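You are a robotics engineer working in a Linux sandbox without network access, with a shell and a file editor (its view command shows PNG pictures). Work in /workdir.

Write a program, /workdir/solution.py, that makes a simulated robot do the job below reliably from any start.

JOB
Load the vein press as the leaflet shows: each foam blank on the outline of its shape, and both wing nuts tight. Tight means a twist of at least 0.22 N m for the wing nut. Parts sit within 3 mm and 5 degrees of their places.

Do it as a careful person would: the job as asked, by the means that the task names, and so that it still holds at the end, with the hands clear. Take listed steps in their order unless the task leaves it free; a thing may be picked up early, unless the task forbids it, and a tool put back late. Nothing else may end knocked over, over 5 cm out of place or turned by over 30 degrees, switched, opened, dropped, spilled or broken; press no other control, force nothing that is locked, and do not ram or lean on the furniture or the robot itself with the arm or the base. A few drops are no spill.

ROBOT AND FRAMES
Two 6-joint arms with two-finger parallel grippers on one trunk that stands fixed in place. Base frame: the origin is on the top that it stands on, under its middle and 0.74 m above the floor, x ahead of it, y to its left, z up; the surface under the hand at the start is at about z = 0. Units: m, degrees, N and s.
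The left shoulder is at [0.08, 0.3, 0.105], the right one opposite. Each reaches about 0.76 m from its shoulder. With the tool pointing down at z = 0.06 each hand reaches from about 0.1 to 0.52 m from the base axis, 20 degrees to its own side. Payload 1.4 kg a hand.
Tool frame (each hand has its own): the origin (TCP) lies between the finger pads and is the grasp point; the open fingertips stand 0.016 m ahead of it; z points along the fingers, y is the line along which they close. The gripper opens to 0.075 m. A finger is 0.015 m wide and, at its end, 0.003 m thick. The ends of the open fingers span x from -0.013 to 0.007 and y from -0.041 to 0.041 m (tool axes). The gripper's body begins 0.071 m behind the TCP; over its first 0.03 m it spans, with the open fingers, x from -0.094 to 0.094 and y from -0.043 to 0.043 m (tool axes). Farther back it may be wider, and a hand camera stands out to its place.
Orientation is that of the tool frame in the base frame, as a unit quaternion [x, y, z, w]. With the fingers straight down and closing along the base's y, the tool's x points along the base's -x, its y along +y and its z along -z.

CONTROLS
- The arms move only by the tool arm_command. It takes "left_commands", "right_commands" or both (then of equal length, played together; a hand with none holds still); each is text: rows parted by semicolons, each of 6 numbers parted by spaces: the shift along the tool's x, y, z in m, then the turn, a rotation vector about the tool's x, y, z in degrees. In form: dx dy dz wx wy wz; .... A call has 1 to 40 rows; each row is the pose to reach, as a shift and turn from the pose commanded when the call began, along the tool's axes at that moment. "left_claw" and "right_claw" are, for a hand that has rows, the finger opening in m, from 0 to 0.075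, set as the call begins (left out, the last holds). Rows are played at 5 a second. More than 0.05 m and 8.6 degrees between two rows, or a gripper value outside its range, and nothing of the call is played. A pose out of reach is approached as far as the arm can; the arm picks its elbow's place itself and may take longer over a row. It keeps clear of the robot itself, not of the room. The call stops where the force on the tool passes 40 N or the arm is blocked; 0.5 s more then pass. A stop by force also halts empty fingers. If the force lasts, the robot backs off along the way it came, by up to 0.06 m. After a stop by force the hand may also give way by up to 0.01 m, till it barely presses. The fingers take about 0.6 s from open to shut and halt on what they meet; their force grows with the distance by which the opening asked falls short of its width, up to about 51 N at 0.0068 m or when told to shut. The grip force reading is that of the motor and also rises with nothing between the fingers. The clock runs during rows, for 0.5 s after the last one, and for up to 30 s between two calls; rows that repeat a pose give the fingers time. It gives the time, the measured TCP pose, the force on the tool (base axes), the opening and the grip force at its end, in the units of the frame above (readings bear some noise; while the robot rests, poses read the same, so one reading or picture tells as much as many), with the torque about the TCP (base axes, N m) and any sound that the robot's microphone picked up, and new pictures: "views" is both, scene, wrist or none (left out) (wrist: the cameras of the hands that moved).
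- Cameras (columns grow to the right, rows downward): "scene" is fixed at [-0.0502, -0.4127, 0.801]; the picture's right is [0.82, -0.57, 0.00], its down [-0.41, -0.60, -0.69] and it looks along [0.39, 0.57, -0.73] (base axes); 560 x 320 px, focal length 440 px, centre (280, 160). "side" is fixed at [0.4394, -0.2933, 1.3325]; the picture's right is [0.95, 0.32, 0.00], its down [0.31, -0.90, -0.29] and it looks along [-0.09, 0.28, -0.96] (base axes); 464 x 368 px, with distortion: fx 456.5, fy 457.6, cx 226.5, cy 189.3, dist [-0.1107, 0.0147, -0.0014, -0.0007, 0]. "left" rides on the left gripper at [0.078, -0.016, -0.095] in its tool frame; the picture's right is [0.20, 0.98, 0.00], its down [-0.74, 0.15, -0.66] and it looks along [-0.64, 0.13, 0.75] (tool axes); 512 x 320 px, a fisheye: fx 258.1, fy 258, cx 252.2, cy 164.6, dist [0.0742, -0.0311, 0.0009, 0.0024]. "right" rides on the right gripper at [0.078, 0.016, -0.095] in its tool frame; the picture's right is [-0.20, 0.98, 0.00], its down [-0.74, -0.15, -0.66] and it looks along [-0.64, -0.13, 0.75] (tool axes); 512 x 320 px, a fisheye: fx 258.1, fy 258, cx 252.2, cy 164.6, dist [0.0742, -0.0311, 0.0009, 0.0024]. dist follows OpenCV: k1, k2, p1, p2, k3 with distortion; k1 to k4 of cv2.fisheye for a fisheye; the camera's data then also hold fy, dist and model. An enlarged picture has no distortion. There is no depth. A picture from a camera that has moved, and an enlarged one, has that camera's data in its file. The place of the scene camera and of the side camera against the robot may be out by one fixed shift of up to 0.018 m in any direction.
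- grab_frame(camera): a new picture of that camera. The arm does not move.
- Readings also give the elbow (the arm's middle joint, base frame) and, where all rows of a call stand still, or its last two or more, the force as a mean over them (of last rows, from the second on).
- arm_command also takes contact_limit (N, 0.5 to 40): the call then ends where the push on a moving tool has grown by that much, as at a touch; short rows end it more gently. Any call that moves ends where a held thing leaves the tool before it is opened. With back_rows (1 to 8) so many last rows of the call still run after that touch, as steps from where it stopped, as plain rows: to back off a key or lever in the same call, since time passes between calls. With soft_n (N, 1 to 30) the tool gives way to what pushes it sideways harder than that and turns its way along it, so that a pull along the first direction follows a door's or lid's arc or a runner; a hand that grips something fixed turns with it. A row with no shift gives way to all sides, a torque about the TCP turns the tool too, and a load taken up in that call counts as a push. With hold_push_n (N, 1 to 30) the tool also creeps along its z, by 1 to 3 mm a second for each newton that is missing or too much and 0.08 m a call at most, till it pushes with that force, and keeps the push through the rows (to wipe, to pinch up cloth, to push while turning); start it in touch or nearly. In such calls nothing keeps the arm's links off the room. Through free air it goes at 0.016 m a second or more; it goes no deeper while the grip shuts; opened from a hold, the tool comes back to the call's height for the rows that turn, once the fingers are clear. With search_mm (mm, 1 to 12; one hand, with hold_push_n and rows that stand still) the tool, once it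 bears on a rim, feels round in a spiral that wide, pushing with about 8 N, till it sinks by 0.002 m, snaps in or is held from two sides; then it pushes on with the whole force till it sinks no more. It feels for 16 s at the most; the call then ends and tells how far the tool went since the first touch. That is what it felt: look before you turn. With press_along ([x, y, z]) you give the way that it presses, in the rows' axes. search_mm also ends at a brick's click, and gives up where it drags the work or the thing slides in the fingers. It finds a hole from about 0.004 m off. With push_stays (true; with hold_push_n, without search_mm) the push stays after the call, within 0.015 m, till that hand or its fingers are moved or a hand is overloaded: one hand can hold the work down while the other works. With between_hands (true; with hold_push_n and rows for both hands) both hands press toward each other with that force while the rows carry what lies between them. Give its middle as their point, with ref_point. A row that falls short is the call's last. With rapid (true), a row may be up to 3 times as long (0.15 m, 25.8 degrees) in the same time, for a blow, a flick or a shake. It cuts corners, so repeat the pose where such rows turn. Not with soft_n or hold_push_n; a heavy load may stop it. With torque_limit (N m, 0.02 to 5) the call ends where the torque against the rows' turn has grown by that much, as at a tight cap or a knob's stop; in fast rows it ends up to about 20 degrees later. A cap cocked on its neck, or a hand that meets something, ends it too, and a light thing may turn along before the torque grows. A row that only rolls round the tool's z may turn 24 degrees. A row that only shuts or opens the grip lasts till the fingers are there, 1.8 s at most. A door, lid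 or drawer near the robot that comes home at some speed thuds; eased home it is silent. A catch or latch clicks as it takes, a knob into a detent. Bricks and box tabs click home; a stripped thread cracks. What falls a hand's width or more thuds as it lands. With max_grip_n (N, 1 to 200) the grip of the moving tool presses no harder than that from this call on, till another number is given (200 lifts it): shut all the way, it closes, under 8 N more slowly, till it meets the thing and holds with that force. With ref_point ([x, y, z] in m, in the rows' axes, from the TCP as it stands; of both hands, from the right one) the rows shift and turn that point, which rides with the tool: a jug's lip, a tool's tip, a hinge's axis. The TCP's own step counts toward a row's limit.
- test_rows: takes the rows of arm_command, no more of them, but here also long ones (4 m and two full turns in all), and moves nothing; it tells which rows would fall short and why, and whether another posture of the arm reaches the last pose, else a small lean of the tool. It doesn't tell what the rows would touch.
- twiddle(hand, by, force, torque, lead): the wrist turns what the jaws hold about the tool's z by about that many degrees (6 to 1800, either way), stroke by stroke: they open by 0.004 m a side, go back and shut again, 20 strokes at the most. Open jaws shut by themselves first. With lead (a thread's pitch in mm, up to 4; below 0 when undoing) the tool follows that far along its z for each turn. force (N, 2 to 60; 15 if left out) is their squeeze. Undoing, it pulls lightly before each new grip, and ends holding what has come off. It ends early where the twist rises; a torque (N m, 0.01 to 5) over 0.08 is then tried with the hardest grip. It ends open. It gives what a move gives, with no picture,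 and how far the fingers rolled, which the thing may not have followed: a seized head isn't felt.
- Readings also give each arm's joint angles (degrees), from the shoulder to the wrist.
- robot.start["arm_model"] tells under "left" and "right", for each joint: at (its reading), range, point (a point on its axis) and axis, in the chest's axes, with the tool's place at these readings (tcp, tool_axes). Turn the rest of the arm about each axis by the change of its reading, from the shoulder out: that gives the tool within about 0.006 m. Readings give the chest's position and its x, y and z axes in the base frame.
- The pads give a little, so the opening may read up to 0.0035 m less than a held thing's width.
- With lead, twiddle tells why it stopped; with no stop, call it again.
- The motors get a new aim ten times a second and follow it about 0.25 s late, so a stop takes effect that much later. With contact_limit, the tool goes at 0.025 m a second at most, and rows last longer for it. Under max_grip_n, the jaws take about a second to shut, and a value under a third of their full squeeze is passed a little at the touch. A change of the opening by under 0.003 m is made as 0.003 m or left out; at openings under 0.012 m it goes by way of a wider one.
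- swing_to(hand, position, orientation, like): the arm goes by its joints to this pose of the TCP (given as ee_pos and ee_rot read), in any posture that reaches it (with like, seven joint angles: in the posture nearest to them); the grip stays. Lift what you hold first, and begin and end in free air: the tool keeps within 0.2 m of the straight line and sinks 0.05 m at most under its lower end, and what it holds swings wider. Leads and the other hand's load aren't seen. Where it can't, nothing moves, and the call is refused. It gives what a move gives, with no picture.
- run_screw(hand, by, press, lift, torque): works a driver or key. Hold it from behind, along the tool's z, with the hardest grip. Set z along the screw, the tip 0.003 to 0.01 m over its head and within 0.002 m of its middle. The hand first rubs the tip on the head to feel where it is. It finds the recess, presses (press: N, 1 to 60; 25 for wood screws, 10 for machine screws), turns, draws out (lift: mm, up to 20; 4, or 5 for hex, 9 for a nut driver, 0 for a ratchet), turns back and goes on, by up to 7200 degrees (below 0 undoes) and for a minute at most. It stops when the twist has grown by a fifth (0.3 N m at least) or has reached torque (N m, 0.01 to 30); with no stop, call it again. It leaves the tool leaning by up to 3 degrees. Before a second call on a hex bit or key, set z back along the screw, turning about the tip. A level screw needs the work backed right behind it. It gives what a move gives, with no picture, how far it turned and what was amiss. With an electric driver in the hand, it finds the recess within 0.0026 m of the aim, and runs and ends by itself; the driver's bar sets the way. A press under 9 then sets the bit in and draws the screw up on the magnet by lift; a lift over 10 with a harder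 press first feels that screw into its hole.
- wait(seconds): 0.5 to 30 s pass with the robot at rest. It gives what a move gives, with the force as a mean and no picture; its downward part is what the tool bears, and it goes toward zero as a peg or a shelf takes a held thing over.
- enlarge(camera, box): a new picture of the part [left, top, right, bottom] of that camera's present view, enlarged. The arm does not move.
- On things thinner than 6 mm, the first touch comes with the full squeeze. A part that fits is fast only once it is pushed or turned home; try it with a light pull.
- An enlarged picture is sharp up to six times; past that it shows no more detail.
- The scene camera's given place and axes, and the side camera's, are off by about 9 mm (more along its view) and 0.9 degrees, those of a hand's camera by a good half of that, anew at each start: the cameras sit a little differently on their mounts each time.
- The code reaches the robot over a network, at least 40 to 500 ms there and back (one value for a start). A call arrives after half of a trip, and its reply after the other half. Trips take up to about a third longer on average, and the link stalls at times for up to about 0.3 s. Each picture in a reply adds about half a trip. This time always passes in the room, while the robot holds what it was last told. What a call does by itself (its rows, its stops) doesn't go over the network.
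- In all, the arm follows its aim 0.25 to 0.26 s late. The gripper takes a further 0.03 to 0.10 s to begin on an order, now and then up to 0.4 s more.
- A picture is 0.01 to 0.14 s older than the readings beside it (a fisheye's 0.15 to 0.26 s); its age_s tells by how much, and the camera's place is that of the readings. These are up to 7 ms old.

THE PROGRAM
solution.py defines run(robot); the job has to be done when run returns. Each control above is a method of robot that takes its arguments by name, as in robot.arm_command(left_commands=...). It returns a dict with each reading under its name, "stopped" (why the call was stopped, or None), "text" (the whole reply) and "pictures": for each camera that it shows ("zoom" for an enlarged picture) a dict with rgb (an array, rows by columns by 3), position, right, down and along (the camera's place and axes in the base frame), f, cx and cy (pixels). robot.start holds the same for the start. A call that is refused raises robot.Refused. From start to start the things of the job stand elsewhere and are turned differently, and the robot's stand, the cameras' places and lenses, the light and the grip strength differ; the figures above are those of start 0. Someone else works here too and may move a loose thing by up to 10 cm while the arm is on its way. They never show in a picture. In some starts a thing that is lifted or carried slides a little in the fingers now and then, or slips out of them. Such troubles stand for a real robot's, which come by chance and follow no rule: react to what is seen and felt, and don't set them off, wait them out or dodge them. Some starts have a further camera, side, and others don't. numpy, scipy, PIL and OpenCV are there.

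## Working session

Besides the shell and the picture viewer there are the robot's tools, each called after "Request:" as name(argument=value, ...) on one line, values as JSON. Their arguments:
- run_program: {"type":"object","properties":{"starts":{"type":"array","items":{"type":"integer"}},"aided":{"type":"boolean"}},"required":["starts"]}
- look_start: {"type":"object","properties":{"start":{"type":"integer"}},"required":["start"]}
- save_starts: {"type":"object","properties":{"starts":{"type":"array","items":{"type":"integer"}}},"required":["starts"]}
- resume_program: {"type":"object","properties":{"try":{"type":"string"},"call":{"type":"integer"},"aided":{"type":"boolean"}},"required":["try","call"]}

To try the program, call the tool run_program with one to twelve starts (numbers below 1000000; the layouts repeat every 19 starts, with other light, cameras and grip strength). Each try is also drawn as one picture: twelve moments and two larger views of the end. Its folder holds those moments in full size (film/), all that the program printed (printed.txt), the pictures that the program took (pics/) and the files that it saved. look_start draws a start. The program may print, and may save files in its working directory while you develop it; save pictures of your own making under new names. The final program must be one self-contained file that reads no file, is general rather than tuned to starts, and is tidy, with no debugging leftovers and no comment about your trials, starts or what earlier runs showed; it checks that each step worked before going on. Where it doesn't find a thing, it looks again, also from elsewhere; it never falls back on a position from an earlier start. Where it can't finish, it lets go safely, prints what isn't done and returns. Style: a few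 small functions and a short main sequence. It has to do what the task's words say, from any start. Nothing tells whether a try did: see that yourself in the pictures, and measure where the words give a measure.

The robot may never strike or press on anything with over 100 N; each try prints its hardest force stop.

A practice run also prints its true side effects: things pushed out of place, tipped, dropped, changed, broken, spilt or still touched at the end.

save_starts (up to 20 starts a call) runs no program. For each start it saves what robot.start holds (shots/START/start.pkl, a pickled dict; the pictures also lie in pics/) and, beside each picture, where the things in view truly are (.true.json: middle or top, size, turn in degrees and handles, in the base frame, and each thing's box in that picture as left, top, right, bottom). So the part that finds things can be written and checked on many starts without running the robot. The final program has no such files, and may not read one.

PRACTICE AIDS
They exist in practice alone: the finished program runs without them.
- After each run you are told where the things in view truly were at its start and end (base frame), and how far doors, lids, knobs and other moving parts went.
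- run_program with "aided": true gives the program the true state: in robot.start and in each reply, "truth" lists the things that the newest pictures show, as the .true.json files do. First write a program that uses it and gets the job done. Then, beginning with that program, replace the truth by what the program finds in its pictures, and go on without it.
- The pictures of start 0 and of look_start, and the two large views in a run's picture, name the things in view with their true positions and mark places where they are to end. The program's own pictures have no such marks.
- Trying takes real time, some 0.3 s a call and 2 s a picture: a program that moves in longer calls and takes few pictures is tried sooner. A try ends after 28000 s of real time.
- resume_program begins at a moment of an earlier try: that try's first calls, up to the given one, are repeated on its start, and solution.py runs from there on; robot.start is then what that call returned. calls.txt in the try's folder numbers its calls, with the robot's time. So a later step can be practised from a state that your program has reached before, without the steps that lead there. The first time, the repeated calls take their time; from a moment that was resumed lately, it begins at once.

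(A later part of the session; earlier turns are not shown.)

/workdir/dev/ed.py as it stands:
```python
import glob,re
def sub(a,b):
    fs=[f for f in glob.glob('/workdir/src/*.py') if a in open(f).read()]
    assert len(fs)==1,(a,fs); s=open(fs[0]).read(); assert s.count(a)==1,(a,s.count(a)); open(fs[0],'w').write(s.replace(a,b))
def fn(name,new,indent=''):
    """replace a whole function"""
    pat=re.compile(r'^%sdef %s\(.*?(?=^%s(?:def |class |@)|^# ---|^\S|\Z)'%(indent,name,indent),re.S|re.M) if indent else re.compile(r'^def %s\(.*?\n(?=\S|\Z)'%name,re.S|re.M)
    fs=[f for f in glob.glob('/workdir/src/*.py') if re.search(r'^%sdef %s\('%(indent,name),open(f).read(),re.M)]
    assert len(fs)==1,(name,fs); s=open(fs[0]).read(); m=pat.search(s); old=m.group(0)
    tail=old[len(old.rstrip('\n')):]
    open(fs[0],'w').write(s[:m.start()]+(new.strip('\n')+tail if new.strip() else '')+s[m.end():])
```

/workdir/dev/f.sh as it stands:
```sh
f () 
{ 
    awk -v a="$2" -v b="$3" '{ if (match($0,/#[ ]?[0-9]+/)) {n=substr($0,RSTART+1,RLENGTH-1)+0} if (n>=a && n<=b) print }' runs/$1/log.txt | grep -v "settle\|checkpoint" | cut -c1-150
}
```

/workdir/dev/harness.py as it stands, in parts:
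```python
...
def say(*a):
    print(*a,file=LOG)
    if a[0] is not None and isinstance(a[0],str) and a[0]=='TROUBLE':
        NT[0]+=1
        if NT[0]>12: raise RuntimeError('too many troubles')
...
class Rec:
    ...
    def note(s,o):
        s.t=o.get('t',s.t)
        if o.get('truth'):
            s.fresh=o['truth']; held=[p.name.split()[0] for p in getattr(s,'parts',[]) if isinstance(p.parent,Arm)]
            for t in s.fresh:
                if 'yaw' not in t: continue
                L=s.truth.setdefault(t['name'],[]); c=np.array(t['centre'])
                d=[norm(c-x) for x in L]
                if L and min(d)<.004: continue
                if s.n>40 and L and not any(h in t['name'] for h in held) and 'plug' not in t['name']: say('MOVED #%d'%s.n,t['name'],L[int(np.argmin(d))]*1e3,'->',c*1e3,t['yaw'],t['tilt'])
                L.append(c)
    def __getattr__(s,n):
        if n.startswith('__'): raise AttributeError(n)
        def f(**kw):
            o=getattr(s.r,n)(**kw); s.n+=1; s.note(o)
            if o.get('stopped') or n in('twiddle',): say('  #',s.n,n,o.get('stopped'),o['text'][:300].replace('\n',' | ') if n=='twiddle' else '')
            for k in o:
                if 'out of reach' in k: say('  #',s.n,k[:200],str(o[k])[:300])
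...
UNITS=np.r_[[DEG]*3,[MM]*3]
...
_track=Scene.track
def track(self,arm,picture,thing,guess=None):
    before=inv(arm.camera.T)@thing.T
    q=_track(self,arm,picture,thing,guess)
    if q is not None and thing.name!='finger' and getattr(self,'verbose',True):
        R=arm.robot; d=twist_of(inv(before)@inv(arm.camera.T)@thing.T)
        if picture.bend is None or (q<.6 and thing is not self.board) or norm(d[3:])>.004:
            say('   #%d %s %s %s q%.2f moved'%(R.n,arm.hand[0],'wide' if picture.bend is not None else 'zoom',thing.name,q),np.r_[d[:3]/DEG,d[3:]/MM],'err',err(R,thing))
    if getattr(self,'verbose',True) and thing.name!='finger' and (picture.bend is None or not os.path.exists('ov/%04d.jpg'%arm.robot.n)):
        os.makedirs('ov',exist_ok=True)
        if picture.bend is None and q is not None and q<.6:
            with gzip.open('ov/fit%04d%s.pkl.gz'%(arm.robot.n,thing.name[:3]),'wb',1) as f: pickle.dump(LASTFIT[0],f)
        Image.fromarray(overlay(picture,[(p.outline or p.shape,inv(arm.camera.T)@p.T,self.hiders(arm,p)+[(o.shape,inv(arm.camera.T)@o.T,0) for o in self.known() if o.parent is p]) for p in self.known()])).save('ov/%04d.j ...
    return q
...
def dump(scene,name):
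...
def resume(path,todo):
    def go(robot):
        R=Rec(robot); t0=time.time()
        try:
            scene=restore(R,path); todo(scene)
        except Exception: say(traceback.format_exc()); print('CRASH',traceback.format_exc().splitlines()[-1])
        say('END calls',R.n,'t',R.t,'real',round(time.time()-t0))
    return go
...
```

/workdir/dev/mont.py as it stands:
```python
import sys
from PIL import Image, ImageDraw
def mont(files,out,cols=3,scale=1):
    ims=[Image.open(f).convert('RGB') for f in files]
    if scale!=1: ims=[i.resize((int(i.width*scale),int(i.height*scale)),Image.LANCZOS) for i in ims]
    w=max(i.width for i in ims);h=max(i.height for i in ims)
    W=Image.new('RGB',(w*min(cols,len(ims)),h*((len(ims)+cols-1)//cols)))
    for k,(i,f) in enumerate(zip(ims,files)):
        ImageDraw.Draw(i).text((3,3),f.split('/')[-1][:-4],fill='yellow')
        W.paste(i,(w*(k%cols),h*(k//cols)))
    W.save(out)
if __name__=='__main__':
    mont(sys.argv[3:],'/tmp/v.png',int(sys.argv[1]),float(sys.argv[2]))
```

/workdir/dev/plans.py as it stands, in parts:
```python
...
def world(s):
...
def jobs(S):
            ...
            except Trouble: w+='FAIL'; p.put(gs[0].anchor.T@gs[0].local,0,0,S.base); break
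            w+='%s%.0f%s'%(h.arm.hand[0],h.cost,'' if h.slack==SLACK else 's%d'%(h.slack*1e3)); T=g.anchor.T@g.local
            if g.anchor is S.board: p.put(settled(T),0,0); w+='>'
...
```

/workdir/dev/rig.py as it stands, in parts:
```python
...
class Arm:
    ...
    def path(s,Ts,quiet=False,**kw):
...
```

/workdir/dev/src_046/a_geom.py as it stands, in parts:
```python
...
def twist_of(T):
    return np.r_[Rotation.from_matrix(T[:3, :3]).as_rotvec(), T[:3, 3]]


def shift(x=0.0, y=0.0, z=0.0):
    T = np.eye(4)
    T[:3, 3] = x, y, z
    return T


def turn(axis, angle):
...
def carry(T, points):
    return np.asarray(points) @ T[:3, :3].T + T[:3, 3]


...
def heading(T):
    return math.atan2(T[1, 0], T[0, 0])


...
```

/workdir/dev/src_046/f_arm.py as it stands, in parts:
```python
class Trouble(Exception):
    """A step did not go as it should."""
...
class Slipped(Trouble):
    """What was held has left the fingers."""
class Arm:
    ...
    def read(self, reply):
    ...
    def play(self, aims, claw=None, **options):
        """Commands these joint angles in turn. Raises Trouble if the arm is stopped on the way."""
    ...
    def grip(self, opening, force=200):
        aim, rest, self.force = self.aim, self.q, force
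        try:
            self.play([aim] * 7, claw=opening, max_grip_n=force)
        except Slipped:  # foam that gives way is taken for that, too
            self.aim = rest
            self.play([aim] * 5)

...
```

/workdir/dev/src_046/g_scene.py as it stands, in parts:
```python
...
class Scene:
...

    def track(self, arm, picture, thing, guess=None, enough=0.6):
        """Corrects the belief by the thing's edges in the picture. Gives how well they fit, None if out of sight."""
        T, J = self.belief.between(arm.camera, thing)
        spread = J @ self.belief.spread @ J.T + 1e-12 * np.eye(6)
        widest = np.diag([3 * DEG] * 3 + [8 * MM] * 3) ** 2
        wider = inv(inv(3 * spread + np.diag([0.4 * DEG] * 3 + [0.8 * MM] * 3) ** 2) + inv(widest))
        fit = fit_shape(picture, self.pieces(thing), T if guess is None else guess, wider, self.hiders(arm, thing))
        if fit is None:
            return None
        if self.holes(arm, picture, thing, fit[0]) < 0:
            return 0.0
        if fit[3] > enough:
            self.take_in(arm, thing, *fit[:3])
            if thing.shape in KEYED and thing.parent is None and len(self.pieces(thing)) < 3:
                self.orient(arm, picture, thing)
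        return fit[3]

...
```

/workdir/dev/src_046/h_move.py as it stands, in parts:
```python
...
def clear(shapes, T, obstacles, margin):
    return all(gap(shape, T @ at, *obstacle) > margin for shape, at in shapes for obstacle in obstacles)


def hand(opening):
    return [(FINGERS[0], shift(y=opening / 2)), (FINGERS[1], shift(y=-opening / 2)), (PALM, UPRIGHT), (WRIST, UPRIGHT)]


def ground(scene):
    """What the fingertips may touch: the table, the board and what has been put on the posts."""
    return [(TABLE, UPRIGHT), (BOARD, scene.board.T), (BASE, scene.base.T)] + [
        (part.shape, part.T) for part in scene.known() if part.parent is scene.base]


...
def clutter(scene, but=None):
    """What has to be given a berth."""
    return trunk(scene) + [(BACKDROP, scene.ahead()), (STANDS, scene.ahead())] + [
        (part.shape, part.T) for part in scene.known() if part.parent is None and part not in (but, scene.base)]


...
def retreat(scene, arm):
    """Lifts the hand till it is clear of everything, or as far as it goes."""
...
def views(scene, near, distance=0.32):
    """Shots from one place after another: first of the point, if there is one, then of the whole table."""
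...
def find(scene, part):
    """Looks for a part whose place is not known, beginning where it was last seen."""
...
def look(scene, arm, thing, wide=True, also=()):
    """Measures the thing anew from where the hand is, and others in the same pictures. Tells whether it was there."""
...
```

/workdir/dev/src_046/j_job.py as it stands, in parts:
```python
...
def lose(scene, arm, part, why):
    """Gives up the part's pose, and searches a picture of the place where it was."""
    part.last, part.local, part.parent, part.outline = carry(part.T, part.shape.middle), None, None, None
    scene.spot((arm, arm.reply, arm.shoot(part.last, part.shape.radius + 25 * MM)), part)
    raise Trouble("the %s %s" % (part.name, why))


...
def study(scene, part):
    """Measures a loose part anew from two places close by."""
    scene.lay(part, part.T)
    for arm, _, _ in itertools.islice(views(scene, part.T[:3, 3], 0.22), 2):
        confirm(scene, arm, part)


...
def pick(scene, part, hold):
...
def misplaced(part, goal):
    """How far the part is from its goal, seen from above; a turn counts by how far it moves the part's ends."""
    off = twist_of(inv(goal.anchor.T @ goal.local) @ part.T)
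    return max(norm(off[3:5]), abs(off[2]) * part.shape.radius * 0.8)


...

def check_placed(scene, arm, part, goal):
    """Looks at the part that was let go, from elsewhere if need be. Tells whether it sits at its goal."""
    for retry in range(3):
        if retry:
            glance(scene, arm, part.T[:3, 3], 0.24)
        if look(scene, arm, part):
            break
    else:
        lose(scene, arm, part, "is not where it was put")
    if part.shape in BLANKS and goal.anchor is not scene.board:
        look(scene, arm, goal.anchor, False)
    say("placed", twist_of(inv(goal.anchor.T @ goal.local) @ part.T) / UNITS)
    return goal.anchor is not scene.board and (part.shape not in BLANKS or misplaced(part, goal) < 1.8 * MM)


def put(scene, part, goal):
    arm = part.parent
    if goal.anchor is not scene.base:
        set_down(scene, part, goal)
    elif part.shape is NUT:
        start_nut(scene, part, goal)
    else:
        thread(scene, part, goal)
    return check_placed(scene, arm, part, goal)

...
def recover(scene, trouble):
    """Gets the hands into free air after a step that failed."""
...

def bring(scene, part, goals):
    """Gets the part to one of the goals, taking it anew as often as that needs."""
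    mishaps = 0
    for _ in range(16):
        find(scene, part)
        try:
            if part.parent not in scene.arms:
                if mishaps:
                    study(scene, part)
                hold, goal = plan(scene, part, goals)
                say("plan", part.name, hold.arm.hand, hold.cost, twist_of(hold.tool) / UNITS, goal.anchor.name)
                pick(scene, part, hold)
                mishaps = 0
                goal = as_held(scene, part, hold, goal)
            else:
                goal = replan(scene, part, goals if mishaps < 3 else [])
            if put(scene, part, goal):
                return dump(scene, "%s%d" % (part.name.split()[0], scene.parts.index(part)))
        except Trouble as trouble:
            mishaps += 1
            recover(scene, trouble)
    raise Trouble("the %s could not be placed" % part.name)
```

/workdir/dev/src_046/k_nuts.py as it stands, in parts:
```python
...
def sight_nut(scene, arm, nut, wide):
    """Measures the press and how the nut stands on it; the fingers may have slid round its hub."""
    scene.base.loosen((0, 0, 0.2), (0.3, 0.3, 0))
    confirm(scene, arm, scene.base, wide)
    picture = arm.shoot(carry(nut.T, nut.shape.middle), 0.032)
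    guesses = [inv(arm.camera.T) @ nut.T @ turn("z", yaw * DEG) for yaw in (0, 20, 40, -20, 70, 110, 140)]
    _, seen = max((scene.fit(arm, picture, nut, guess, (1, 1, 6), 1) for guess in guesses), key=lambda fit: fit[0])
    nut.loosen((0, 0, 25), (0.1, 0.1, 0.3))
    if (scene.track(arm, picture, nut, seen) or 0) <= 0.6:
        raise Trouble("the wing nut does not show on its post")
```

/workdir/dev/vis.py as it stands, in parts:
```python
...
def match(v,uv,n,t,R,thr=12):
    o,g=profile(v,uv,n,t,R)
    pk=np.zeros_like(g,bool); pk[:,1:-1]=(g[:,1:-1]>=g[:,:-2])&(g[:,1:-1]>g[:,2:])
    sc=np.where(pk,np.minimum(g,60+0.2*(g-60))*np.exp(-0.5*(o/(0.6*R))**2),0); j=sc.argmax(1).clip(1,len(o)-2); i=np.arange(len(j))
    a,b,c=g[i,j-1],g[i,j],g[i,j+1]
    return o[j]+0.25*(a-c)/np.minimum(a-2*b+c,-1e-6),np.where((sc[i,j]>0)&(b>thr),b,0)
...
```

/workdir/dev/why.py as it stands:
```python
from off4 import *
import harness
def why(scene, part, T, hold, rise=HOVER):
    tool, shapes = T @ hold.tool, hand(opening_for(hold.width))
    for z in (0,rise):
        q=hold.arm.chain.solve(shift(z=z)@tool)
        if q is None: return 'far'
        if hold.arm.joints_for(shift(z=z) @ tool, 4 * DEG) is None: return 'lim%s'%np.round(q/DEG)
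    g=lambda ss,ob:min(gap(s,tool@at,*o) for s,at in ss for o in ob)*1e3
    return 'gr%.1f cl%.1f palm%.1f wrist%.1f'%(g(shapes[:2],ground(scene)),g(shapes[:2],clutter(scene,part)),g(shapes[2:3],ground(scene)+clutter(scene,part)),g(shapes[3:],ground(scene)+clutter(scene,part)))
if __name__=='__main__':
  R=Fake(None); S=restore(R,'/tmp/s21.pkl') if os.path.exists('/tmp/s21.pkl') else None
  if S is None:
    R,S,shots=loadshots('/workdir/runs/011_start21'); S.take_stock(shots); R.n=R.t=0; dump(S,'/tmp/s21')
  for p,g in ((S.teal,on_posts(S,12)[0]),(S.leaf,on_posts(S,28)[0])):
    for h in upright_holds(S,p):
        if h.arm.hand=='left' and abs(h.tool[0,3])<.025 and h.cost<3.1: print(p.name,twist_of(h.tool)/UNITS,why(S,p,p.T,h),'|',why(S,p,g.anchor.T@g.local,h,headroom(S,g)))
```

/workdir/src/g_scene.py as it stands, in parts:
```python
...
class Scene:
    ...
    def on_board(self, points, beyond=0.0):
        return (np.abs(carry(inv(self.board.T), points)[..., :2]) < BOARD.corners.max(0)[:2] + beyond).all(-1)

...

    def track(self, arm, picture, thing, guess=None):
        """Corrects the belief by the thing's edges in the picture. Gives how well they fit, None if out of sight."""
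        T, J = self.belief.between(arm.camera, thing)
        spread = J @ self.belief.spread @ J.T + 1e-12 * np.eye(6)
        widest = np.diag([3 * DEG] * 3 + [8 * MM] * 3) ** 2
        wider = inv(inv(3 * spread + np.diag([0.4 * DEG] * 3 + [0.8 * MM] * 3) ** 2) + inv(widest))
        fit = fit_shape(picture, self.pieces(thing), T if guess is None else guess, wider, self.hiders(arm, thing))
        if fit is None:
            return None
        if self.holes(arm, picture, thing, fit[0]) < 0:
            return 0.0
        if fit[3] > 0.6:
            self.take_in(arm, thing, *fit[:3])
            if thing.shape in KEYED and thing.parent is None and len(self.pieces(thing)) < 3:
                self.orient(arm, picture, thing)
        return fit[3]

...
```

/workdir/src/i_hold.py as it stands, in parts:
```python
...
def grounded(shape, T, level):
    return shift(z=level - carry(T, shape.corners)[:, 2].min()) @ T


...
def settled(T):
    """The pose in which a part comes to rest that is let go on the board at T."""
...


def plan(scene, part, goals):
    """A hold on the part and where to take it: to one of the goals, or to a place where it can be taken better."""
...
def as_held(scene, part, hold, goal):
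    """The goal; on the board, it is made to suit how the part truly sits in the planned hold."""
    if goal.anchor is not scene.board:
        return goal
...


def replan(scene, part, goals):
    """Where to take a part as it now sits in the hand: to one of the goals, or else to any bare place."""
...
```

```bash
cd /workdir && cat /tmp/p1.txt | tail -2; . dev/f.sh; f 046_start29 505 560; grep -h "zoom wing nut" runs/04[1-6]*/log.txt | awk '{for(i=1;i<=NF;i++) if($i ~ /^q[01]\./) print substr($i,2,3)}' | sort | uniq -c | tr '\n' ' '; ls runs/046_start29/ov | awk -F. '$1>=515 && $1<=560' | tr '\n' ' '; ls runs/04[1-6]*/ov/fit*win* | wc -l
```

```text
7 teal:l1 leaf:l0 crea:l0 peta:l0 blue:l1 clam:l0 wash:l0 wash:l0 wing:r0s9>l0 wing:l4>l0 19s
8 teal:l1 leaf:l0 crea:l0 peta:l0 blue:l2 clam:l0 wash:l0 wash:l0 wing:r0>r2>l0 wing:l0>l2>l0 6s
MOVED #507 wing nut [330. 170. 113.] -> [330. 170. 109.] 61.0 0
stroke -179 88.68649623862244 [-0.03, 0.04, 0.01]
   #509 l zoom press base q0.84 moved [-0.   0.   0.3 -1.2  0.4 -0.6] err [0. 0. 0. 0.]
   #510 l zoom press base q1.00 moved [-0.   0.1 -0.1  0.1 -0.2 -0.7] err [ 0. -0. -0.  0.]
   #511 l zoom wing nut q0.82 moved [ 0.1  0.1  1.9  0.   0.1 -0. ] err [ 0.6  0.2  0.6 -0.2]
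stroke -179 88.05239233749256 [-0.03, -0.09, 0.02]
stroke -180 87.42899874170345 [-0.09, -0.04, 0.02]
   #522 l zoom press base q0.94 moved [ 0.   0.1  0.2 -1.6  1.2 -0.7] err [0. 0. 0. 0.]
   #523 l zoom press base q0.96 moved [-0.   0.1 -0.1  0.1 -0.2 -0.5] err [ 0. -0.  0.  0.]
   #524 l zoom wing nut q0.54 moved [0. 0. 0. 0. 0. 0.] err [ 0.6  0.3  0.3 -3.1]
TROUBLE the wing nut does not show on its post
   #527 l zoom press base q0.93 moved [ 0.   0.   0.  -0.1  0.1 -0.1] err [-0. -0. -0.  0.]
   #528 l zoom wing nut q0.72 moved [-0.  -0.   3.2 -0.2 -0.2 -0.1] err [0.6 0.1 0.2 0.1]
stroke -179 86.63563770790162 [0.1, 0.13, 0.03]
stroke -179 86.01381467576573 [0.07, 0.14, -0.03]
   #539 l zoom press base q0.94 moved [-0.   0.   0.3 -1.1  0.6 -0.6] err [-0.  0. -0.  0.]
   #540 l zoom press base q0.94 moved [-0.   0.2  0.   0.1 -0.1 -0.8] err [0. 0. 0. 0.]
   #541 l zoom wing nut q0.56 moved [ 0.  0.  0.  0. -0. -0.] err [ 0.6  0.1 -0.1 -2.5]
TROUBLE the wing nut does not show on its post
   #544 l zoom press base q0.97 moved [ 0.   0.   0.1 -0.1  0.1 -0.1] err [0. 0. 0. 0.]
   #545 l zoom wing nut q0.76 moved [-0.  -0.   2.4 -0.1 -0.1  0.1] err [ 0.7 -0.  -0.  -0.1]
stroke -149 85.57620297370902 [-0.02, -0.01, 0.04]
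stroke -21 85.5022904728475 [-0.02, -0.13, 0.03]
plan wing nut left 1.6666666666666667 [ 98.9 -98.9  44.    0.    8.1  24.5] board
   #558 l zoom wing nut q0.97 moved [ 0.2  0.5 -0.5 -0.2  0.4  0.7] err [ 0.1 -1.   0.6 -0.1]
   #560 l zoom wing nut q0.92 moved [ 0.1  0.1 -0.2 -0.6  0.2 -0.3] err [ 0.  -1.   0.6 -0. ]
gripped 0.0413 14.3 [ 0.9 -0.2 -0.6 -0.4 -3.9  0.2]
      2 0.0      10 0.1       5 0.2       1 0.3       7 0.4      13 0.5      23 0.6     259 0.7     252 0.8     411 0.9      13 1.0 0522.jpg 0523.jpg 0524.jpg 0526.jpg 0527.jpg 0528.jpg 0539.jpg 0540.jpg 0541.jpg 0543.jpg 0544.jpg 0545.jpg 0557.jpg 0558.jpg 0560.jpg 39
```

```bash
cd /workdir && python3 dev/mont.py 3 1 runs/046_start29/ov/0511.jpg runs/046_start29/ov/0524.jpg runs/046_start29/ov/0528.jpg; grep -l "does not show on its post" runs/0[34]*/log.txt | tr '\n' ' '; grep -h -B1 "does not show on its post" runs/04*/log.txt | grep zoom | cut -c1-120
```

```text
runs/042_start27/log.txt runs/042_start28/log.txt runs/045_start22/log.txt runs/046_start29/log.txt    #911 l zoom wing nut q0.52 moved [-0. -0. -0.  0. -0. -0.] err [-0.1  0.1  0.1 -2.3]
   #1035 l zoom wing nut q0.50 moved [-0.  0. -0.  0.  0.  0.] err [ -1.1   1.9  -1.7 -14. ]
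   #1023 l zoom wing nut q0.53 moved [ 0.  0.  0.  0.  0. -0.] err [-2.2 -0.2  0.2 -3.7]
   #524 l zoom wing nut q0.54 moved [0. 0. 0. 0. 0. 0.] err [ 0.6  0.3  0.3 -3.1]
   #541 l zoom wing nut q0.56 moved [ 0.  0.  0.  0. -0. -0.] err [ 0.6  0.1 -0.1 -2.5]
```

View /tmp/v.png

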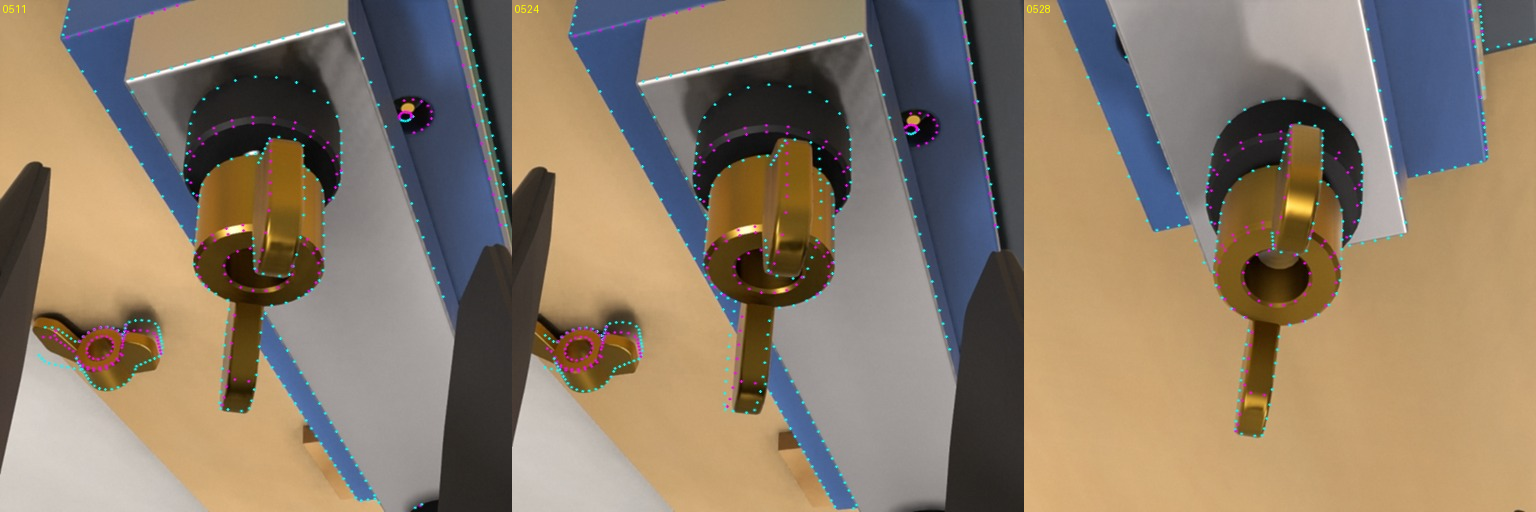

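```bash
cd /workdir && for f in runs/0[234]*/log.txt; do grep -n "^TROUBLE.*left the tool\|^TROUBLE.*not in the hand" $f | while IFS=: read n rest; do echo "$f: $(head -$n $f | grep '^plan' | tail -1 | cut -c1-28) | $(head -$n $f | tail -5 | head -4 | cut -c1-34 | tr -s ' ' | tr '\n' '|') $(echo $rest | cut -c1-40)"; done; done | sed 's/runs\///; s/\/log.txt//' | cut -c1-260
```

```text
035_start20: plan petal blank left 1.0 [  | plan petal blank left 1.0 [ 0. 1| #233 l zoom petal blank q0.98 m| #236 l zoom petal blank q0.97 m| # 242 arm_command stopped in row| TROUBLE stopped in row 2 (left hand): th
035_start22: plan petal blank left 1.2 [  | plan petal blank left 1.2 [ 18.8 1| #191 l zoom petal blank q0.98 m| #194 l zoom petal blank q0.98 m| # 197 arm_command stopped in row| TROUBLE stopped in row 3 (left hand): th
035_start25: plan petal blank left 0.0 [  | plan petal blank left 0.0 [ 0. 1| #249 l zoom petal blank q1.00 m| #251 l zoom petal blank q1.00 m| # 257 arm_command stopped in row| TROUBLE stopped in row 1 (left hand): th
037_start23: plan leaf blank left 0.0 [   |  settle 1.0 [2.2 0.6]|gripped 0.0439 6.4 [ 0.1 -0. -0. | #82 l zoom leaf blank q1.00 mov| # 83 arm_command stopped in row | TROUBLE stopped in row 4 (left hand): th
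037_start23: plan leaf blank left 5.9 [-1 |  #122 l wide leaf blank q0.04 mo| #123 l zoom leaf blank q0.03 mo| settle 1.5 [0.9]| #125 l zoom leaf blank q0.02 mo| TROUBLE the leaf blank is not in the han
037_start23: plan leaf blank left 5.9 [-1 |  #157 l wide leaf blank q0.04 mo| #158 l zoom leaf blank q0.03 mo| settle 1.5 [2.1 2.2 1.1]| #162 l zoom leaf blank q0.02 mo| TROUBLE the leaf blank is not in the han
040_start23: plan leaf blank left 0.0 [   |  #93 l zoom press base q0.96 mov| #95 l zoom leaf blank q1.00 mov| #95 l zoom teal mould q1.00 mov| # 96 arm_command stopped in row | TROUBLE stopped in row 12 (left hand): t
040_start23: plan leaf blank left 0.0 [   |  #103 l zoom press base q0.98 mo| #104 l zoom press base q1.00 mo| #105 l zoom leaf blank q0.07 mo| #105 l zoom teal mould q1.00 mo| TROUBLE the leaf blank is not in the han
040_start23: plan wing nut left 1.6666666 |  settle 1.0 [1.2 1.4 0.8]|gripped 0.0415 14.9 [-0.1 -0.9 0.| #643 l zoom wing nut q0.74 move| # 644 arm_command stopped in row| TROUBLE stopped in row 4 (left hand): th
041_start25: plan blue mould left 0.0 [-1 |  #209 l zoom blue mould q1.00 mo| settle 1.0 [0.7]|gripped 0.0555 58.8 [-0.1 -0. -0.| # 213 arm_command stopped in row| TROUBLE stopped in row 5 (left hand): th
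041_start25: plan wing nut left 1.0 [90.  |  settle 1.0 [1.7 1.2 1.8 0.9]|gripped 0.0127 17.0 [ 0.2 -0. 0.| #539 l zoom wing nut q0.96 move| # 540 arm_command stopped in row| TROUBLE stopped in row 6 (left hand): th
042_start22: plan leaf blank left 5.69999 | TROUBLE out of reach|== checkpoint trouble121 call 121 | #122 l zoom leaf blank q0.99 mo| # 123 arm_command stopped in row| TROUBLE stopped in row 3 (left hand): th
042_start22: plan leaf blank left 4.69999 |  #143 l zoom leaf blank q0.98 mo| settle 1.0 [0.8]|gripped 0.0444 4.7 [ 0.2 0.1 0.1| # 147 arm_command stopped in row| TROUBLE stopped in row 3 (left hand): th
042_start22: plan leaf blank right 7.6999 |  #167 r zoom leaf blank q1.00 mo| settle 1.0 [0.8]|gripped 0.0406 0.0 [ 0.1 -0.1 0. | #172 r zoom leaf blank q0.01 mo| TROUBLE the leaf blank is not in the han
042_start22: plan leaf blank right 8.5 [  |  settle 1.0 [0.9]| # 194 arm_command stopped in row|gripped 0.0398 0.1 [ 0.2 -0.1 0. | #197 r zoom leaf blank q0.02 mo| TROUBLE the leaf blank is not in the han
042_start27: plan blue mould left 2.0 [17 | gripped 0.0555 53.3 [-0.1 -0. -0.| #207 l zoom blue mould q0.86 mo| #208 l zoom blue mould q1.00 mo| # 209 arm_command stopped in row| TROUBLE stopped in row 5 (left hand): th
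042_start37: plan leaf blank left 3.69999 |  #104 l zoom leaf blank q1.00 mo| settle 1.0 [1.2 0.9]|gripped 0.0428 9.4 [-0.2 0.4 0. | # 109 arm_command stopped in row| TROUBLE stopped in row 2 (left hand): th
042_start37: plan leaf blank left 3.69999 |  #116 l zoom press base q0.98 mo| #117 l zoom press base q0.97 mo| #118 l zoom leaf blank q0.08 mo| #118 l zoom teal mould q1.00 mo| TROUBLE the leaf blank is not in the han
042_start37: plan leaf blank left 4.5 [17 |  #139 l zoom leaf blank q1.00 mo| settle 1.0 [1.7 0.5]|gripped 0.0431 6.5 [-0.2 0.2 -0.1| # 144 arm_command stopped in row| TROUBLE stopped in row 4 (left hand): th
042_start37: plan leaf blank left 5.3 [17 |  #162 l zoom leaf blank q1.00 mo| settle 1.0 [0.5]|gripped 0.042 5.1 [-0.4 0.4 0.3 | # 166 arm_command stopped in row| TROUBLE stopped in row 3 (left hand): th
042_start37: plan leaf blank left 5.3 [17 |  #171 l wide leaf blank q0.03 mo| #172 l zoom leaf blank q0.04 mo| settle 1.5 [1.]| #174 l zoom leaf blank q0.03 mo| TROUBLE the leaf blank is not in the han
042_start37: plan leaf blank left 4.69999 |  # 194 arm_command stopped in row|gripped 0.0386 0.1 [ 0. 0.2 -0.2| #197 l zoom leaf blank q0.18 mo| #199 l zoom leaf blank q0.91 mo| TROUBLE the leaf blank is not in the han
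046_start30: plan leaf blank right 2.0 [- |  #93 r zoom press base q1.00 mov| #94 r zoom leaf blank q0.99 mov| #94 r zoom teal mould q1.00 mov| # 97 arm_command stopped in row | TROUBLE stopped in row 7 (right hand): t
046_start31: plan wing nut right 1.5 [ 90 |  settle 1.0 [1.6 1.1 1.7 1.8 |gripped 0.0417 15.4 [ 0.3 0.1 0.| #464 r zoom wing nut q0.95 move| # 465 arm_command stopped in row| TROUBLE stopped in row 15 (right hand): 
```

```bash
cd /workdir/dev && python3 - <<'E'
from ed import *
sub('def track(self, arm, picture, thing, guess=None):','def track(self, arm, picture, thing, guess=None, enough=0.6):')
sub('if fit[3] > 0.6:','if fit[3] > enough:')
sub('if (scene.track(arm, picture, nut, seen) or 0) <= 0.6:','if (scene.track(arm, picture, nut, seen, 0.45) or 0) <= 0.45:')
fn('check_placed','''
def check_placed(scene, arm, part, goal):
    """Looks at the part that was let go, from elsewhere if need be. Tells whether it sits at its goal."""
    others = (shot[0] for shot in itertools.islice(views(scene, part.T[:3, 3], 0.24), 2))
    for arm in itertools.chain([arm], others):
        if look(scene, arm, part):
            break
    else:
        lose(scene, arm, part, "is not where it was put")
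    if part.shape in BLANKS and goal.anchor is not scene.board:
        look(scene, arm, goal.anchor, False)
    say("placed", twist_of(inv(goal.anchor.T @ goal.local) @ part.T) / UNITS)
    return goal.anchor is not scene.board and (part.shape not in BLANKS or misplaced(part, goal) < 1.8 * MM)


def slid_home(scene, arm, part, goal):
    """Whether a part that has left the hand over the posts has come to its goal by itself."""
    place, where = goal.anchor.T @ goal.local, part.last if part.local is None else part.T[:3, 3]
    if part.parent is not arm and goal.anchor is scene.base and norm(where[:2] - place[:2, 3]) < 25 * MM:
        part.put(place, (0.1, 0.1, 20 if part.shape is NUT else 0.3), (0.4, 0.4, 0.1), scene.base)
        with suppress(Trouble):
            return check_placed(scene, arm, part, goal)
    return False
''')
fn('bring','''
def bring(scene, part, goals):
    """Gets the part to one of the goals, taking it anew as often as that needs."""
    mishaps, goal = 0, None
    for _ in range(16):
        find(scene, part)
        try:
            if part.parent not in scene.arms:
                if mishaps:
                    study(scene, part)
                hold, goal = plan(scene, part, goals)
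                say("plan", part.name, hold.arm.hand, hold.cost, twist_of(hold.tool) / UNITS, goal.anchor.name)
                pick(scene, part, hold)
                mishaps = 0
                goal = as_held(scene, part, hold, goal)
            else:
                goal = replan(scene, part, goals if mishaps < 3 else [])
            if put(scene, part, goal):
                return dump(scene, "%s%d" % (part.name.split()[0], scene.parts.index(part)))
        except Trouble as trouble:
            mishaps += 1
            recover(scene, trouble)
            if goal and slid_home(scene, hold.arm, part, goal):
                return
    raise Trouble("the %s could not be placed" % part.name)
''')
E
sed -i 's/def track(self,arm,picture,thing,guess=None):/def track(self,arm,picture,thing,guess=None,enough=.6):/; s/q=_track(self,arm,picture,thing,guess)/q=_track(self,arm,picture,thing,guess,enough)/' harness.py
python3 - <<'E'
s=open('/workdir/dev/harness.py').read()
s=s.replace("""                L.append(c)
""","""                L.append(c)
            g=lambda k:next((t for t in s.fresh if k in t['name']),None)
            for a,b in (('leaf blank','teal mould'),('petal blank','cream mould')):
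                if g(a) and g(b) and abs(g(a)['centre'][2]-g(b)['centre'][2]-.0085)<.0016 and norm(np.subtract(g(a)['centre'],g(b)['centre']))<.02:
                    k=(g(a)['centre'],g(b)['centre'])
                    if s.__dict__.get(a)!=k: s.__dict__[a]=k; say('BLANK #%d'%s.n,a,np.array(k[0])*1e3,np.array(k[1])*1e3,'own',(turn('z',-g(b)['yaw']*DEG)[:3,:3]@np.subtract(*k))[:2]*1e3,g(a)['yaw']-g(b)['yaw'])
""")
open('/workdir/dev/harness.py','w').write(s)
E
cat res.sh stub.sh s.sh; grep checkpoint ../runs/046_start34/log.txt
```

```text
#!/bin/bash
# usage: res.sh RUN CHECKPOINT
printf "import sys; sys.path.insert(0,'/workdir/dev')\nfrom harness import *\nrun=resume('/workdir/runs/$1/$2.pkl',finish)\n" > /workdir/solution.py
grep "checkpoint $2 " /workdir/runs/$1/log.txt
#!/bin/bash
printf "import sys; sys.path.insert(0,'/workdir/dev')\nfrom harness import full as run\n" > /workdir/solution.py
#!/bin/bash
/workdir/dev/sum.sh $1 | sed 's/<#[0-9]* wing nut [^>]*113.\] -> [^>]*>//g; s/<#[0-9]* wing nut [^>]*109.\] -> [^>]*>//g; s/<#[0-9]* foam [a-z]* blank [^>]*[45][39].\] -> [^>]*>//g; s/arm_command stopped in row [0-9]* ([a-z]* hand): //g; s/; the commanded.*$//; s/{[0-9]* the torque grew[^}]*}//g; s/stopped in row [0-9]* ([a-z]* hand): //; s/{\([0-9]*\) the held thing[^}]*}/{\1 left}/g; s/The press is loaded and both wing nuts are tight/OK/' | grep -v '^ *$' | cut -c1-500
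== checkpoint survey call 29 t 67.5
== checkpoint teal1 call 78 t 197.5
== checkpoint leaf5 call 117 t 273.1
== checkpoint cream3 call 156 t 343.8
== checkpoint petal6 call 200 t 420.0
== checkpoint blue2 call 243 t 513.2
== checkpoint clamp4 call 287 t 608.5
== checkpoint washer7 call 321 t 676.7
== checkpoint washer8 call 354 t 740.4
== checkpoint wing9 call 418 t 895.5
== checkpoint down0 call 497 t 1173.2
== checkpoint wing10 call 579 t 1360.7
== checkpoint down1 call 657 t 1636.1
```

```bash
cd /workdir/dev && python3 - <<'E'
from ed import *
sub('''        with suppress(Trouble):
            retreat(scene, arm)
    for part in scene.parts:
        with suppress(Trouble):
            if part.parent in scene.arms:
                check_held''','''        with suppress(Trouble):
            if 2 * MM < arm.opening < 10 * MM:  # the fingers have shut on a post
                arm.grip(20 * MM)
            retreat(scene, arm)
    for part in scene.parts:
        with suppress(Trouble):
            if part.parent in scene.arms:
                check_held''')
E
cat > /workdir/solution.py <<'E'
import sys; sys.path.insert(0,'/workdir/dev')
import harness as H
from harness import *
done=set()
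def drop(part):
    arm=part.parent; done.add(id(part)); say('INJECTED DROP',part.name)
    arm.play([arm.aim]*3,claw=min(arm.opening+.012,.075))
    try: arm.play([arm.aim]*4,claw=0.0)
    except Trouble: pass
    arm.aim,arm.adrift=arm.q+arm.sag,True
    raise Slipped('injected: left the tool')
_sinks,_line=H.sinks,H.line_up
def sinks(scene,part,goal,height,aside=(0,0)):
    r=_sinks(scene,part,goal,height,aside)
    if id(part) not in done and part in (scene.blue,scene.washers[0]): drop(part)
    return r
def line_up(scene,part,goal):
    r=_line(scene,part,goal)
    if id(part) not in done and part in (scene.bar,scene.washers[1],*scene.nuts): drop(part)
    return r
H.sinks,H.line_up=sinks,line_up
run=resume('/workdir/runs/046_start34/petal6.pkl',finish)
E
```

```text
(no output)
```

Request:
resume_program(try="046_start34", call=200, aided=true)

```text
start 34: the program ran to its end; ended at 2007 s after 697 calls; force stops 0; side effects: none; picture: runs/051_start34/film.png
truly, at the start (base frame, m): press base middle [0.33, 0.2, 0.056], turned -90.0 degrees; teal mould middle [0.355, 0.415, 0.016], turned -90.0 degrees; foam leaf blank middle [0.363, 0.029, 0.019], turned -90.0 degrees; cream mould middle [0.45, 0.415, 0.016], turned -90.0 degrees; foam petal blank middle [0.275, 0.03, 0.019], turned -90.0 degrees; blue mould middle [0.221, 0.468, 0.016], turned 169.0 degrees; clamp bar middle [0.443, 0.169, 0.016], turned 94.0 degrees; thick washer middle [0.45, 0.045, 0.014], turned 90.0 degrees; thick washer middle [0.45, -0.015, 0.014], turned 90.0 degrees; wing nut middle [0.247, 0.235, 0.018], turned -92.0 degrees; wing nut middle [0.238, -0.049, 0.018], turned -27.0 degrees; red plug middle [0.376, -0.309, 0.007], turned -90.0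 degrees; press work board middle [0.35, 0.2, 0.009], turned -90.0 degrees; red plug middle [0.376, -0.381, 0.007], turned -90.0 degrees; red lead middle [0.267, -0.345, 0.003]; white plug middle [0.376, -0.458, 0.007], turned -90.0 degrees
truly, at the end (base frame, m): press base middle [0.33, 0.2, 0.056], turned -91.0 degrees; teal mould middle [0.331, 0.199, 0.03], turned -91.0 degrees; foam leaf blank middle [0.329, 0.198, 0.038], turned -91.0 degrees; cream mould middle [0.331, 0.2, 0.047], turned -91.0 degrees; foam petal blank middle [0.332, 0.199, 0.055], turned -90.0 degrees; blue mould middle [0.33, 0.2, 0.063], turned -91.0 degrees; clamp bar middle [0.331, 0.2, 0.077], turned -91.0 degrees; thick washer middle [0.33, 0.13, 0.089], turned 70.0 degrees; thick washer middle [0.332, 0.27, 0.089], turned 104.0 degrees; wing nut middle [0.329, 0.13, 0.105], turned -103.0 degrees; wing nut middle [0.331, 0.27, 0.105], turned -125.0 degrees; red lead middle [0.267, -0.345, 0.003]; red plug middle [0.376, -0.381, 0.007], turned -90.0 degrees; white plug middle [0.376, -0.458, 0.007], turned -90.0 degrees; red plug middle [0.376, -0.309, 0.007], turned -90.0 degrees; press work board middle [0.35, 0.2, 0.009], turned -90.0 degrees
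done
```

```bash
cd /workdir && grep -A14 "INJECTED" runs/051_start34/log.txt | grep -v "settle\| wide \(press\|board\|wing\)" | cut -c1-130 | head -90; grep BLANK runs/051_start34/log.txt | cut -c1-120; dev/s.sh 051
```

```text
INJECTED DROP blue mould
BLANK #233 petal blank [331. 199.  55.] [330. 200.  47.] own [1. 1.] 1.0
TROUBLE injected: left the tool
== checkpoint trouble234 call 234 t 494.9
   #238 l zoom blue mould q1.00 moved [ 0.   0.  -0.   0.2  0.  -0.1] err [ 0.2 -0.3 -0.1  0. ]
   #239 l zoom blue mould q1.00 moved [-0.   0.1 -0.  -0.  -0.  -0.1] err [ 0.1 -0.3 -0.2  0. ]
placed [-0.   0.1  0.   0.2 -0.8 -0.1]
plan clamp bar left 0.0 [  0.  180.    0.    1.5   0.   19. ] press base
   #242 l wide clamp bar q1.00 moved [ 0.6 -0.4  0.3  2.5  0.7 -4.2] err [ 1.4  1.4 -0.3 -0.2]
   #243 l zoom clamp bar q0.98 moved [ 0.   0.   0.1 -0.1 -0.1  0.1] err [ 0.1  0.5 -0.7 -0.2]
   #244 l zoom clamp bar q1.00 moved [-0.  -0.1 -0.1  0.  -0.1  0. ] err [ 0.2  0.5 -0.7 -0.3]
   #246 l zoom clamp bar q0.98 moved [ 0.   0.  -0.1 -0.4  0.5  0.4] err [ 0.2  0.5 -0.6 -0.3]
   #247 l zoom clamp bar q1.00 moved [-0.2 -0.2 -0.1  0.1 -0.2  0.5] err [ 0.2  0.4 -0.7 -0.3]
--
INJECTED DROP clamp bar
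TROUBLE injected: left the tool
== checkpoint trouble279 call 279 t 588.6
   #283 l zoom clamp bar q0.95 moved [-0.  -0.1 -0.3  0.5  0.  -0.2] err [-0.1 -0.5 -0.1 -0.2]
   #284 l zoom clamp bar q1.00 moved [ 0.1  0.1 -0.1 -0.1 -0.1 -0. ] err [-0.2 -0.4 -0.2 -0.3]
placed [ 0.   0.  -0.3  0.3 -0.1 -0.1]
plan washer left 0.0 [169.1  61.6  -0.   -1.1  -1.   18. ] press base
   #288 l zoom washer q0.90 moved [ 0.  -0.   3.5  0.1  0.2  0.3] err [  1.   -0.1  -0.5 -85.7]
   #292 l zoom washer q0.93 moved [-0.2 -0.4 -3.2  2.3 -0.1  1.3] err [ 1.3  0.1 -0.5 85.6]
gripped 0.0208 50.2 [-0.   0.1 -0.1  0.1 -0.3 -0.4]
   #300 l zoom washer q1.00 moved [-0.   0.1  0.  -0.2  0.1 -0.3] err [ 0.7 -0.1 -1.1 85.7]
--
INJECTED DROP washer
TROUBLE injected: left the tool
== checkpoint trouble318 call 318 t 665.9
   #321 l zoom washer q0.14 moved [ 0. -0. -0.  0. -0.  0.] err [ 0.1  0.9 28.1 85.2]
   #323 l zoom washer q0.95 moved [-1.7 -1.1 -0.7 -0.1 -0.6 -1.3] err [ 0.5  1.5  2.1 84.8]
   #325 l zoom washer q0.86 moved [-0.  -0.2  2.9 -0.1 -0.2  1.3] err [ 0.1  0.8  0.6 77.9]
   #327 l zoom washer q0.90 moved [ 0.   0.  -0.   0.1  0.   0.1] err [ 0.6  0.2  0.5 85. ]
placed [-0.   0.  -0.  -0.3  0.3  0. ]
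plan washer left 0.0 [155.9  90.   -0.   -0.7  -1.3  18. ] press base
   #331 l zoom washer q0.96 moved [ 0.1 -0.1  0.9  0.1  0.3  0.6] err [ 0.5  0.7 -0.5 79.5]
   #333 l zoom washer q0.96 moved [-0.  -0.2  0.7  1.4  1.1  0.9] err [ 0.6  0.7 -0.4 80.6]
--
INJECTED DROP washer
TROUBLE injected: left the tool
== checkpoint trouble356 call 356 t 733.1
   #358 l zoom washer q1.00 moved [-0.1 -0.1 -0.4 -0.1 -0.2  0.7] err [  0.5   0.8   0.5 -72.8]
   #360 l zoom washer q0.99 moved [ 0.   0.  -0.   0.   0.   0.2] err [ 0.6  0.2  0.5 78. ]
placed [-0.   0.  -0.  -0.5 -0.1  0.1]
plan wing nut right 1.6666666666666667 [ 98.9 -98.9  44.    0.    8.1  24.5] board
   #365 r zoom wing nut q0.91 moved [ 0.4 -0.5 -0.  -0.1  0.4  0.5] err [-1.  -0.3 -0.3 -0.5]
   #367 r zoom wing nut q0.77 moved [ 0.3 -0.2 -0.   0.7  0.8 -0. ] err [-1.1 -0.5 -0.3 -0.5]
gripped 0.0416 14.3 [ 0.  -0.6 -0.2 -3.8 -0.4 -0.9]
   #372 r zoom wing nut q0.73 moved [ 0.2  1.5  0.8 -0.3  0.4 -0.1] err [-2.5  0.2 -0.1  0.5]
--
INJECTED DROP wing nut
TROUBLE injected: left the tool
== checkpoint trouble412 call 412 t 856.0
   #414 l zoom wing nut q0.77 moved [-0.1 -0.2 -0.  -0.1 -0.  -5.2] err [-0.  -0.2 -0.4 -0.2]
   #419 l zoom press base q0.99 moved [ 0.   0.  -0.  -0.1  0.1 -0.1] err [ 0. -0. -0.  0.]
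   #420 l zoom press base q0.93 moved [ 0.  -0.  -0.   0.  -0.   0.1] err [-0. -0.  0.  0.]
   #421 l zoom wing nut q0.79 moved [-0.  -0.5  0.   0.2  0.  -0.1] err [-0.6 -0.5  1.1  0.1]
   #421 l zoom press base q0.99 moved [ 0. -0.  0. -0. -0.  0.] err [-0. -0. -0.  0.]
   #424 l zoom press base q0.98 moved [ 0.   0.   0.  -0.3  0.1 -0.1] err [-0.  0.  0.  0.]
   #425 l zoom press base q0.94 moved [ 0.  -0.   0.   0.2 -0.   0.2] err [ 0. -0.  0.  0.]
   #426 l zoom wing nut q0.77 moved [ 0.   0.3 -0.   0.1  0.1 -0.1] err [-0.4  0.2  0.4  0. ]
   #426 l zoom press base q0.99 moved [-0. -0.  0.  0. -0. -0.] err [0. 0. 0. 0.]
--
INJECTED DROP wing nut
TROUBLE injected: left the tool
== checkpoint trouble616 call 616 t 1414.6
   #618 l zoom wing nut q0.78 moved [-0.   0.5  0.   0.   0.1 -6. ] err [-0.2  0.4 -0.1 -0.2]
   #623 l zoom press base q0.94 moved [ 0.   0.  -0.1 -0.   0.2 -0.1] err [0. 0. 0. 0.]
   #624 l zoom press base q0.95 moved [-0.  -0.   0.  -0.1  0.  -0. ] err [-0. -0. -0.  0.]
   #625 l zoom wing nut q0.76 moved [ 0.2  0.2 -0.1 -0.1  0.  -0.1] err [-0.8 -0.4 -0.2 -0. ]
   #625 l zoom press base q0.97 moved [-0. -0. -0.  0. -0.  0.] err [-0.  0.  0.  0.]
   #627 l zoom press base q0.94 moved [-0.   0.   0.  -0.2 -0.1 -0.2] err [ 0. -0.  0.  0.]
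   #628 l zoom press base q0.94 moved [-0.  -0.   0.   0.1 -0.   0.1] err [0. 0. 0. 0.]
   #629 l zoom wing nut q0.87 moved [ 0.1  0.1  0.  -0.1  0.  -0.1] err [ 0.1  0.1 -0.3 -0. ]
   #629 l zoom press base q0.90 moved [-0. -0.  0.  0. -0.  0.] err [ 0. -0.  0.  0.]
BLANK #0 leaf blank [329. 198.  39.] [331. 199.  30.] own [ 1. -2.] 0.0
BLANK #0 petal blank [331. 198.  56.] [331. 199.  47.] own [ 1. -0.] 0.0
BLANK #233 petal blank [331. 199.  55.] [330. 200.  47.] own [1. 1.] 1.0
BLANK #433 petal blank [332. 199.  55.] [331. 200.  47.] own [1. 1.] 0.0
BLANK #673 petal blank [332. 199.  55.] [331. 199.  47.] own [0. 1.] 0.0
BLANK #716 leaf blank [329. 198.  38.] [331. 199.  30.] own [ 1. -2.] 0.0
BLANK #717 petal blank [332. 199.  55.] [331. 200.  47.] own [1. 1.] 0.0
BLANK #725 petal blank [332. 199.  55.] [331. 199.  47.] own [0. 1.] 0.0
BLANK #834 petal blank [332. 199.  55.] [331. 200.  47.] own [1. 1.] 1.0
BLANK #874 petal blank [332. 199.  55.] [331. 200.  46.] own [1. 1.] 1.0
BLANK #877 petal blank [332. 199.  55.] [331. 200.  47.] own [1. 1.] 1.0
BLANK #886 petal blank [332. 199.  55.] [331. 200.  46.] own [1. 1.] 1.0
BLANK #896 petal blank [332. 199.  55.] [331. 200.  47.] own [1. 1.] 1.0
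=== 051_start34 done
 blue:l
  !!(231) injected: left the tool
 clamp:l
  !!(277) injected: left the tool
 washer:l
  !!(315) injected: left the tool
 washer:l
  !!(354) injected: left the tool
 wing:r> wing:l
  !!(410) injected: left the tool
  wing:l> {529 left}
  !!(529) the held thing left the tool
 wing:l> wing:r> wing:l
  !!(614) injected: left the tool
   tight@84.8(0.56)   tight@85.4(0.51) tight@84.6(0.53)
END calls 897 t 2006.5 real 1064
```

```bash
cd /workdir && for f in runs/0[2345]*/log.txt; do grep "^MOVED" $f | python3 -c "
import sys,re,numpy as np
out=[]
for l in sys.stdin:
    m=re.match(r'MOVED #(\d+) (.*?) \[(.*?)\] -> \[(.*?)\] (\S+) (\S+)',l)
    a,b=(np.array(m.group(i).split(),float) for i in (3,4))
    if np.linalg.norm((a-b)[:2])>15 and abs(a[2]-b[2])<10 and b[2]<60: out.append('#%s %s %s>%s'%(m.group(1),m.group(2),a.astype(int).tolist(),b.astype(int).tolist()))
if out: print('$f'[5:16],' ; '.join(out[:4]))
"; done | cut -c1-260
```

```text
037_start23 #536 wing nut [208, 176, 17]>[237, -11, 21] ; #536 wing nut [237, -11, 21]>[208, 176, 17] ; #537 wing nut [208, 176, 17]>[237, -11, 21] ; #537 wing nut [237, -11, 21]>[208, 176, 17]
040_start23 #482 thick washer [475, 66, 14]>[448, 161, 14]
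040_start25 #57 wing nut [154, 123, 18]>[137, 135, 12]
041_start26 #300 thick washer [428, 106, 14]>[413, 180, 14]
042_start32 #228 blue mould [190, 108, 15]>[110, 96, 7]
046_start29 #244 clamp bar [455, 100, 16]>[432, 157, 16]
046_start30 #162 cream mould [450, 315, 16]>[394, 310, 16] ; #163 cream mould [394, 310, 16]>[375, 308, 16]
```

```bash
cd /workdir/dev && cat > mc.py <<'E'
from plans import *
import copy
seed=int(sys.argv[1]); rng=np.random.default_rng(seed); layouts=list(map(int,sys.argv[2:]))
def chain(S,p,gs):
    w=''
    for k in range(5):
        try: h,g=plan(S,p,gs)
        except Trouble: return w+'FAIL'
        w+='%s%.0f%s'%(h.arm.hand[0],h.cost,'' if h.slack==SLACK else 's%d'%(h.slack*1e3)); T=g.anchor.T@g.local
        if g.anchor is S.board: p.put(settled(T),0,0); w+='>'
        else: return w
    return w+'LOOP'
for s in layouts:
    S=world(s); o=[]; t0=time.time()
    for p,gs in jobs(S):
        T0=p.T
        for rep in range(2):
            for _ in range(200):
                a=rng.uniform(0,math.tau); d=rng.uniform(.04,.1); T=shift(d*math.cos(a),d*math.sin(a))@T0
                pts=carry(T,p.shape.corners); on=S.on_board(pts)
                if on.any() and not on.all(): continue
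                if p.shape is NUT and T[2,2]<.7: T=shift(*T[:2,3])@turn('z',heading(T))@turn('x',90*DEG)
                T=grounded(p.shape,T,BOARD_TOP*on.all())
                if clear([(p.shape,UPRIGHT)],T,clutter(S,p)+ground(S)[2:],6*MM): break
            else: continue
            p.put(T,0,0); w=chain(S,p,gs)
            if 'FAIL' in w or 'LOOP' in w: o.append('%s%s:%s'%(p.name[:4],(carry(T,p.shape.middle)*1e3).round().astype(int).tolist()+[round(heading(T)/DEG)],w))
        p.put(gs[0].anchor.T@gs[0].local,0,0,S.base)
    print(s,' '.join(o),'%.0fs'%(time.time()-t0),flush=True)
E
(timeout 560 python3 mc.py 1 0 1 2 3 4 5 6 7 8 > /tmp/p1.txt 2>&1 &) ; timeout 560 python3 mc.py 2 9 10 11 12 13 14 15 16 17 18 > /tmp/p2.txt 2>&1; sleep 10; cat /tmp/p1.txt /tmp/p2.txt
```

```text
0  16s
1  25s
2  12s
3  59s
4  14s
5  20s
6 clam[343, 183, 16, -90]:FAIL 13s
7 blue[98, 133, 7, 76]:FAIL wing[423, -267, 12, 180]:FAIL 28s
9  24s
10 wing[471, -242, 8, -147]:FAIL 19s
11  24s
12  10s
13  19s
14  16s
15  20s
16  12s
17  23s
18  10s
```

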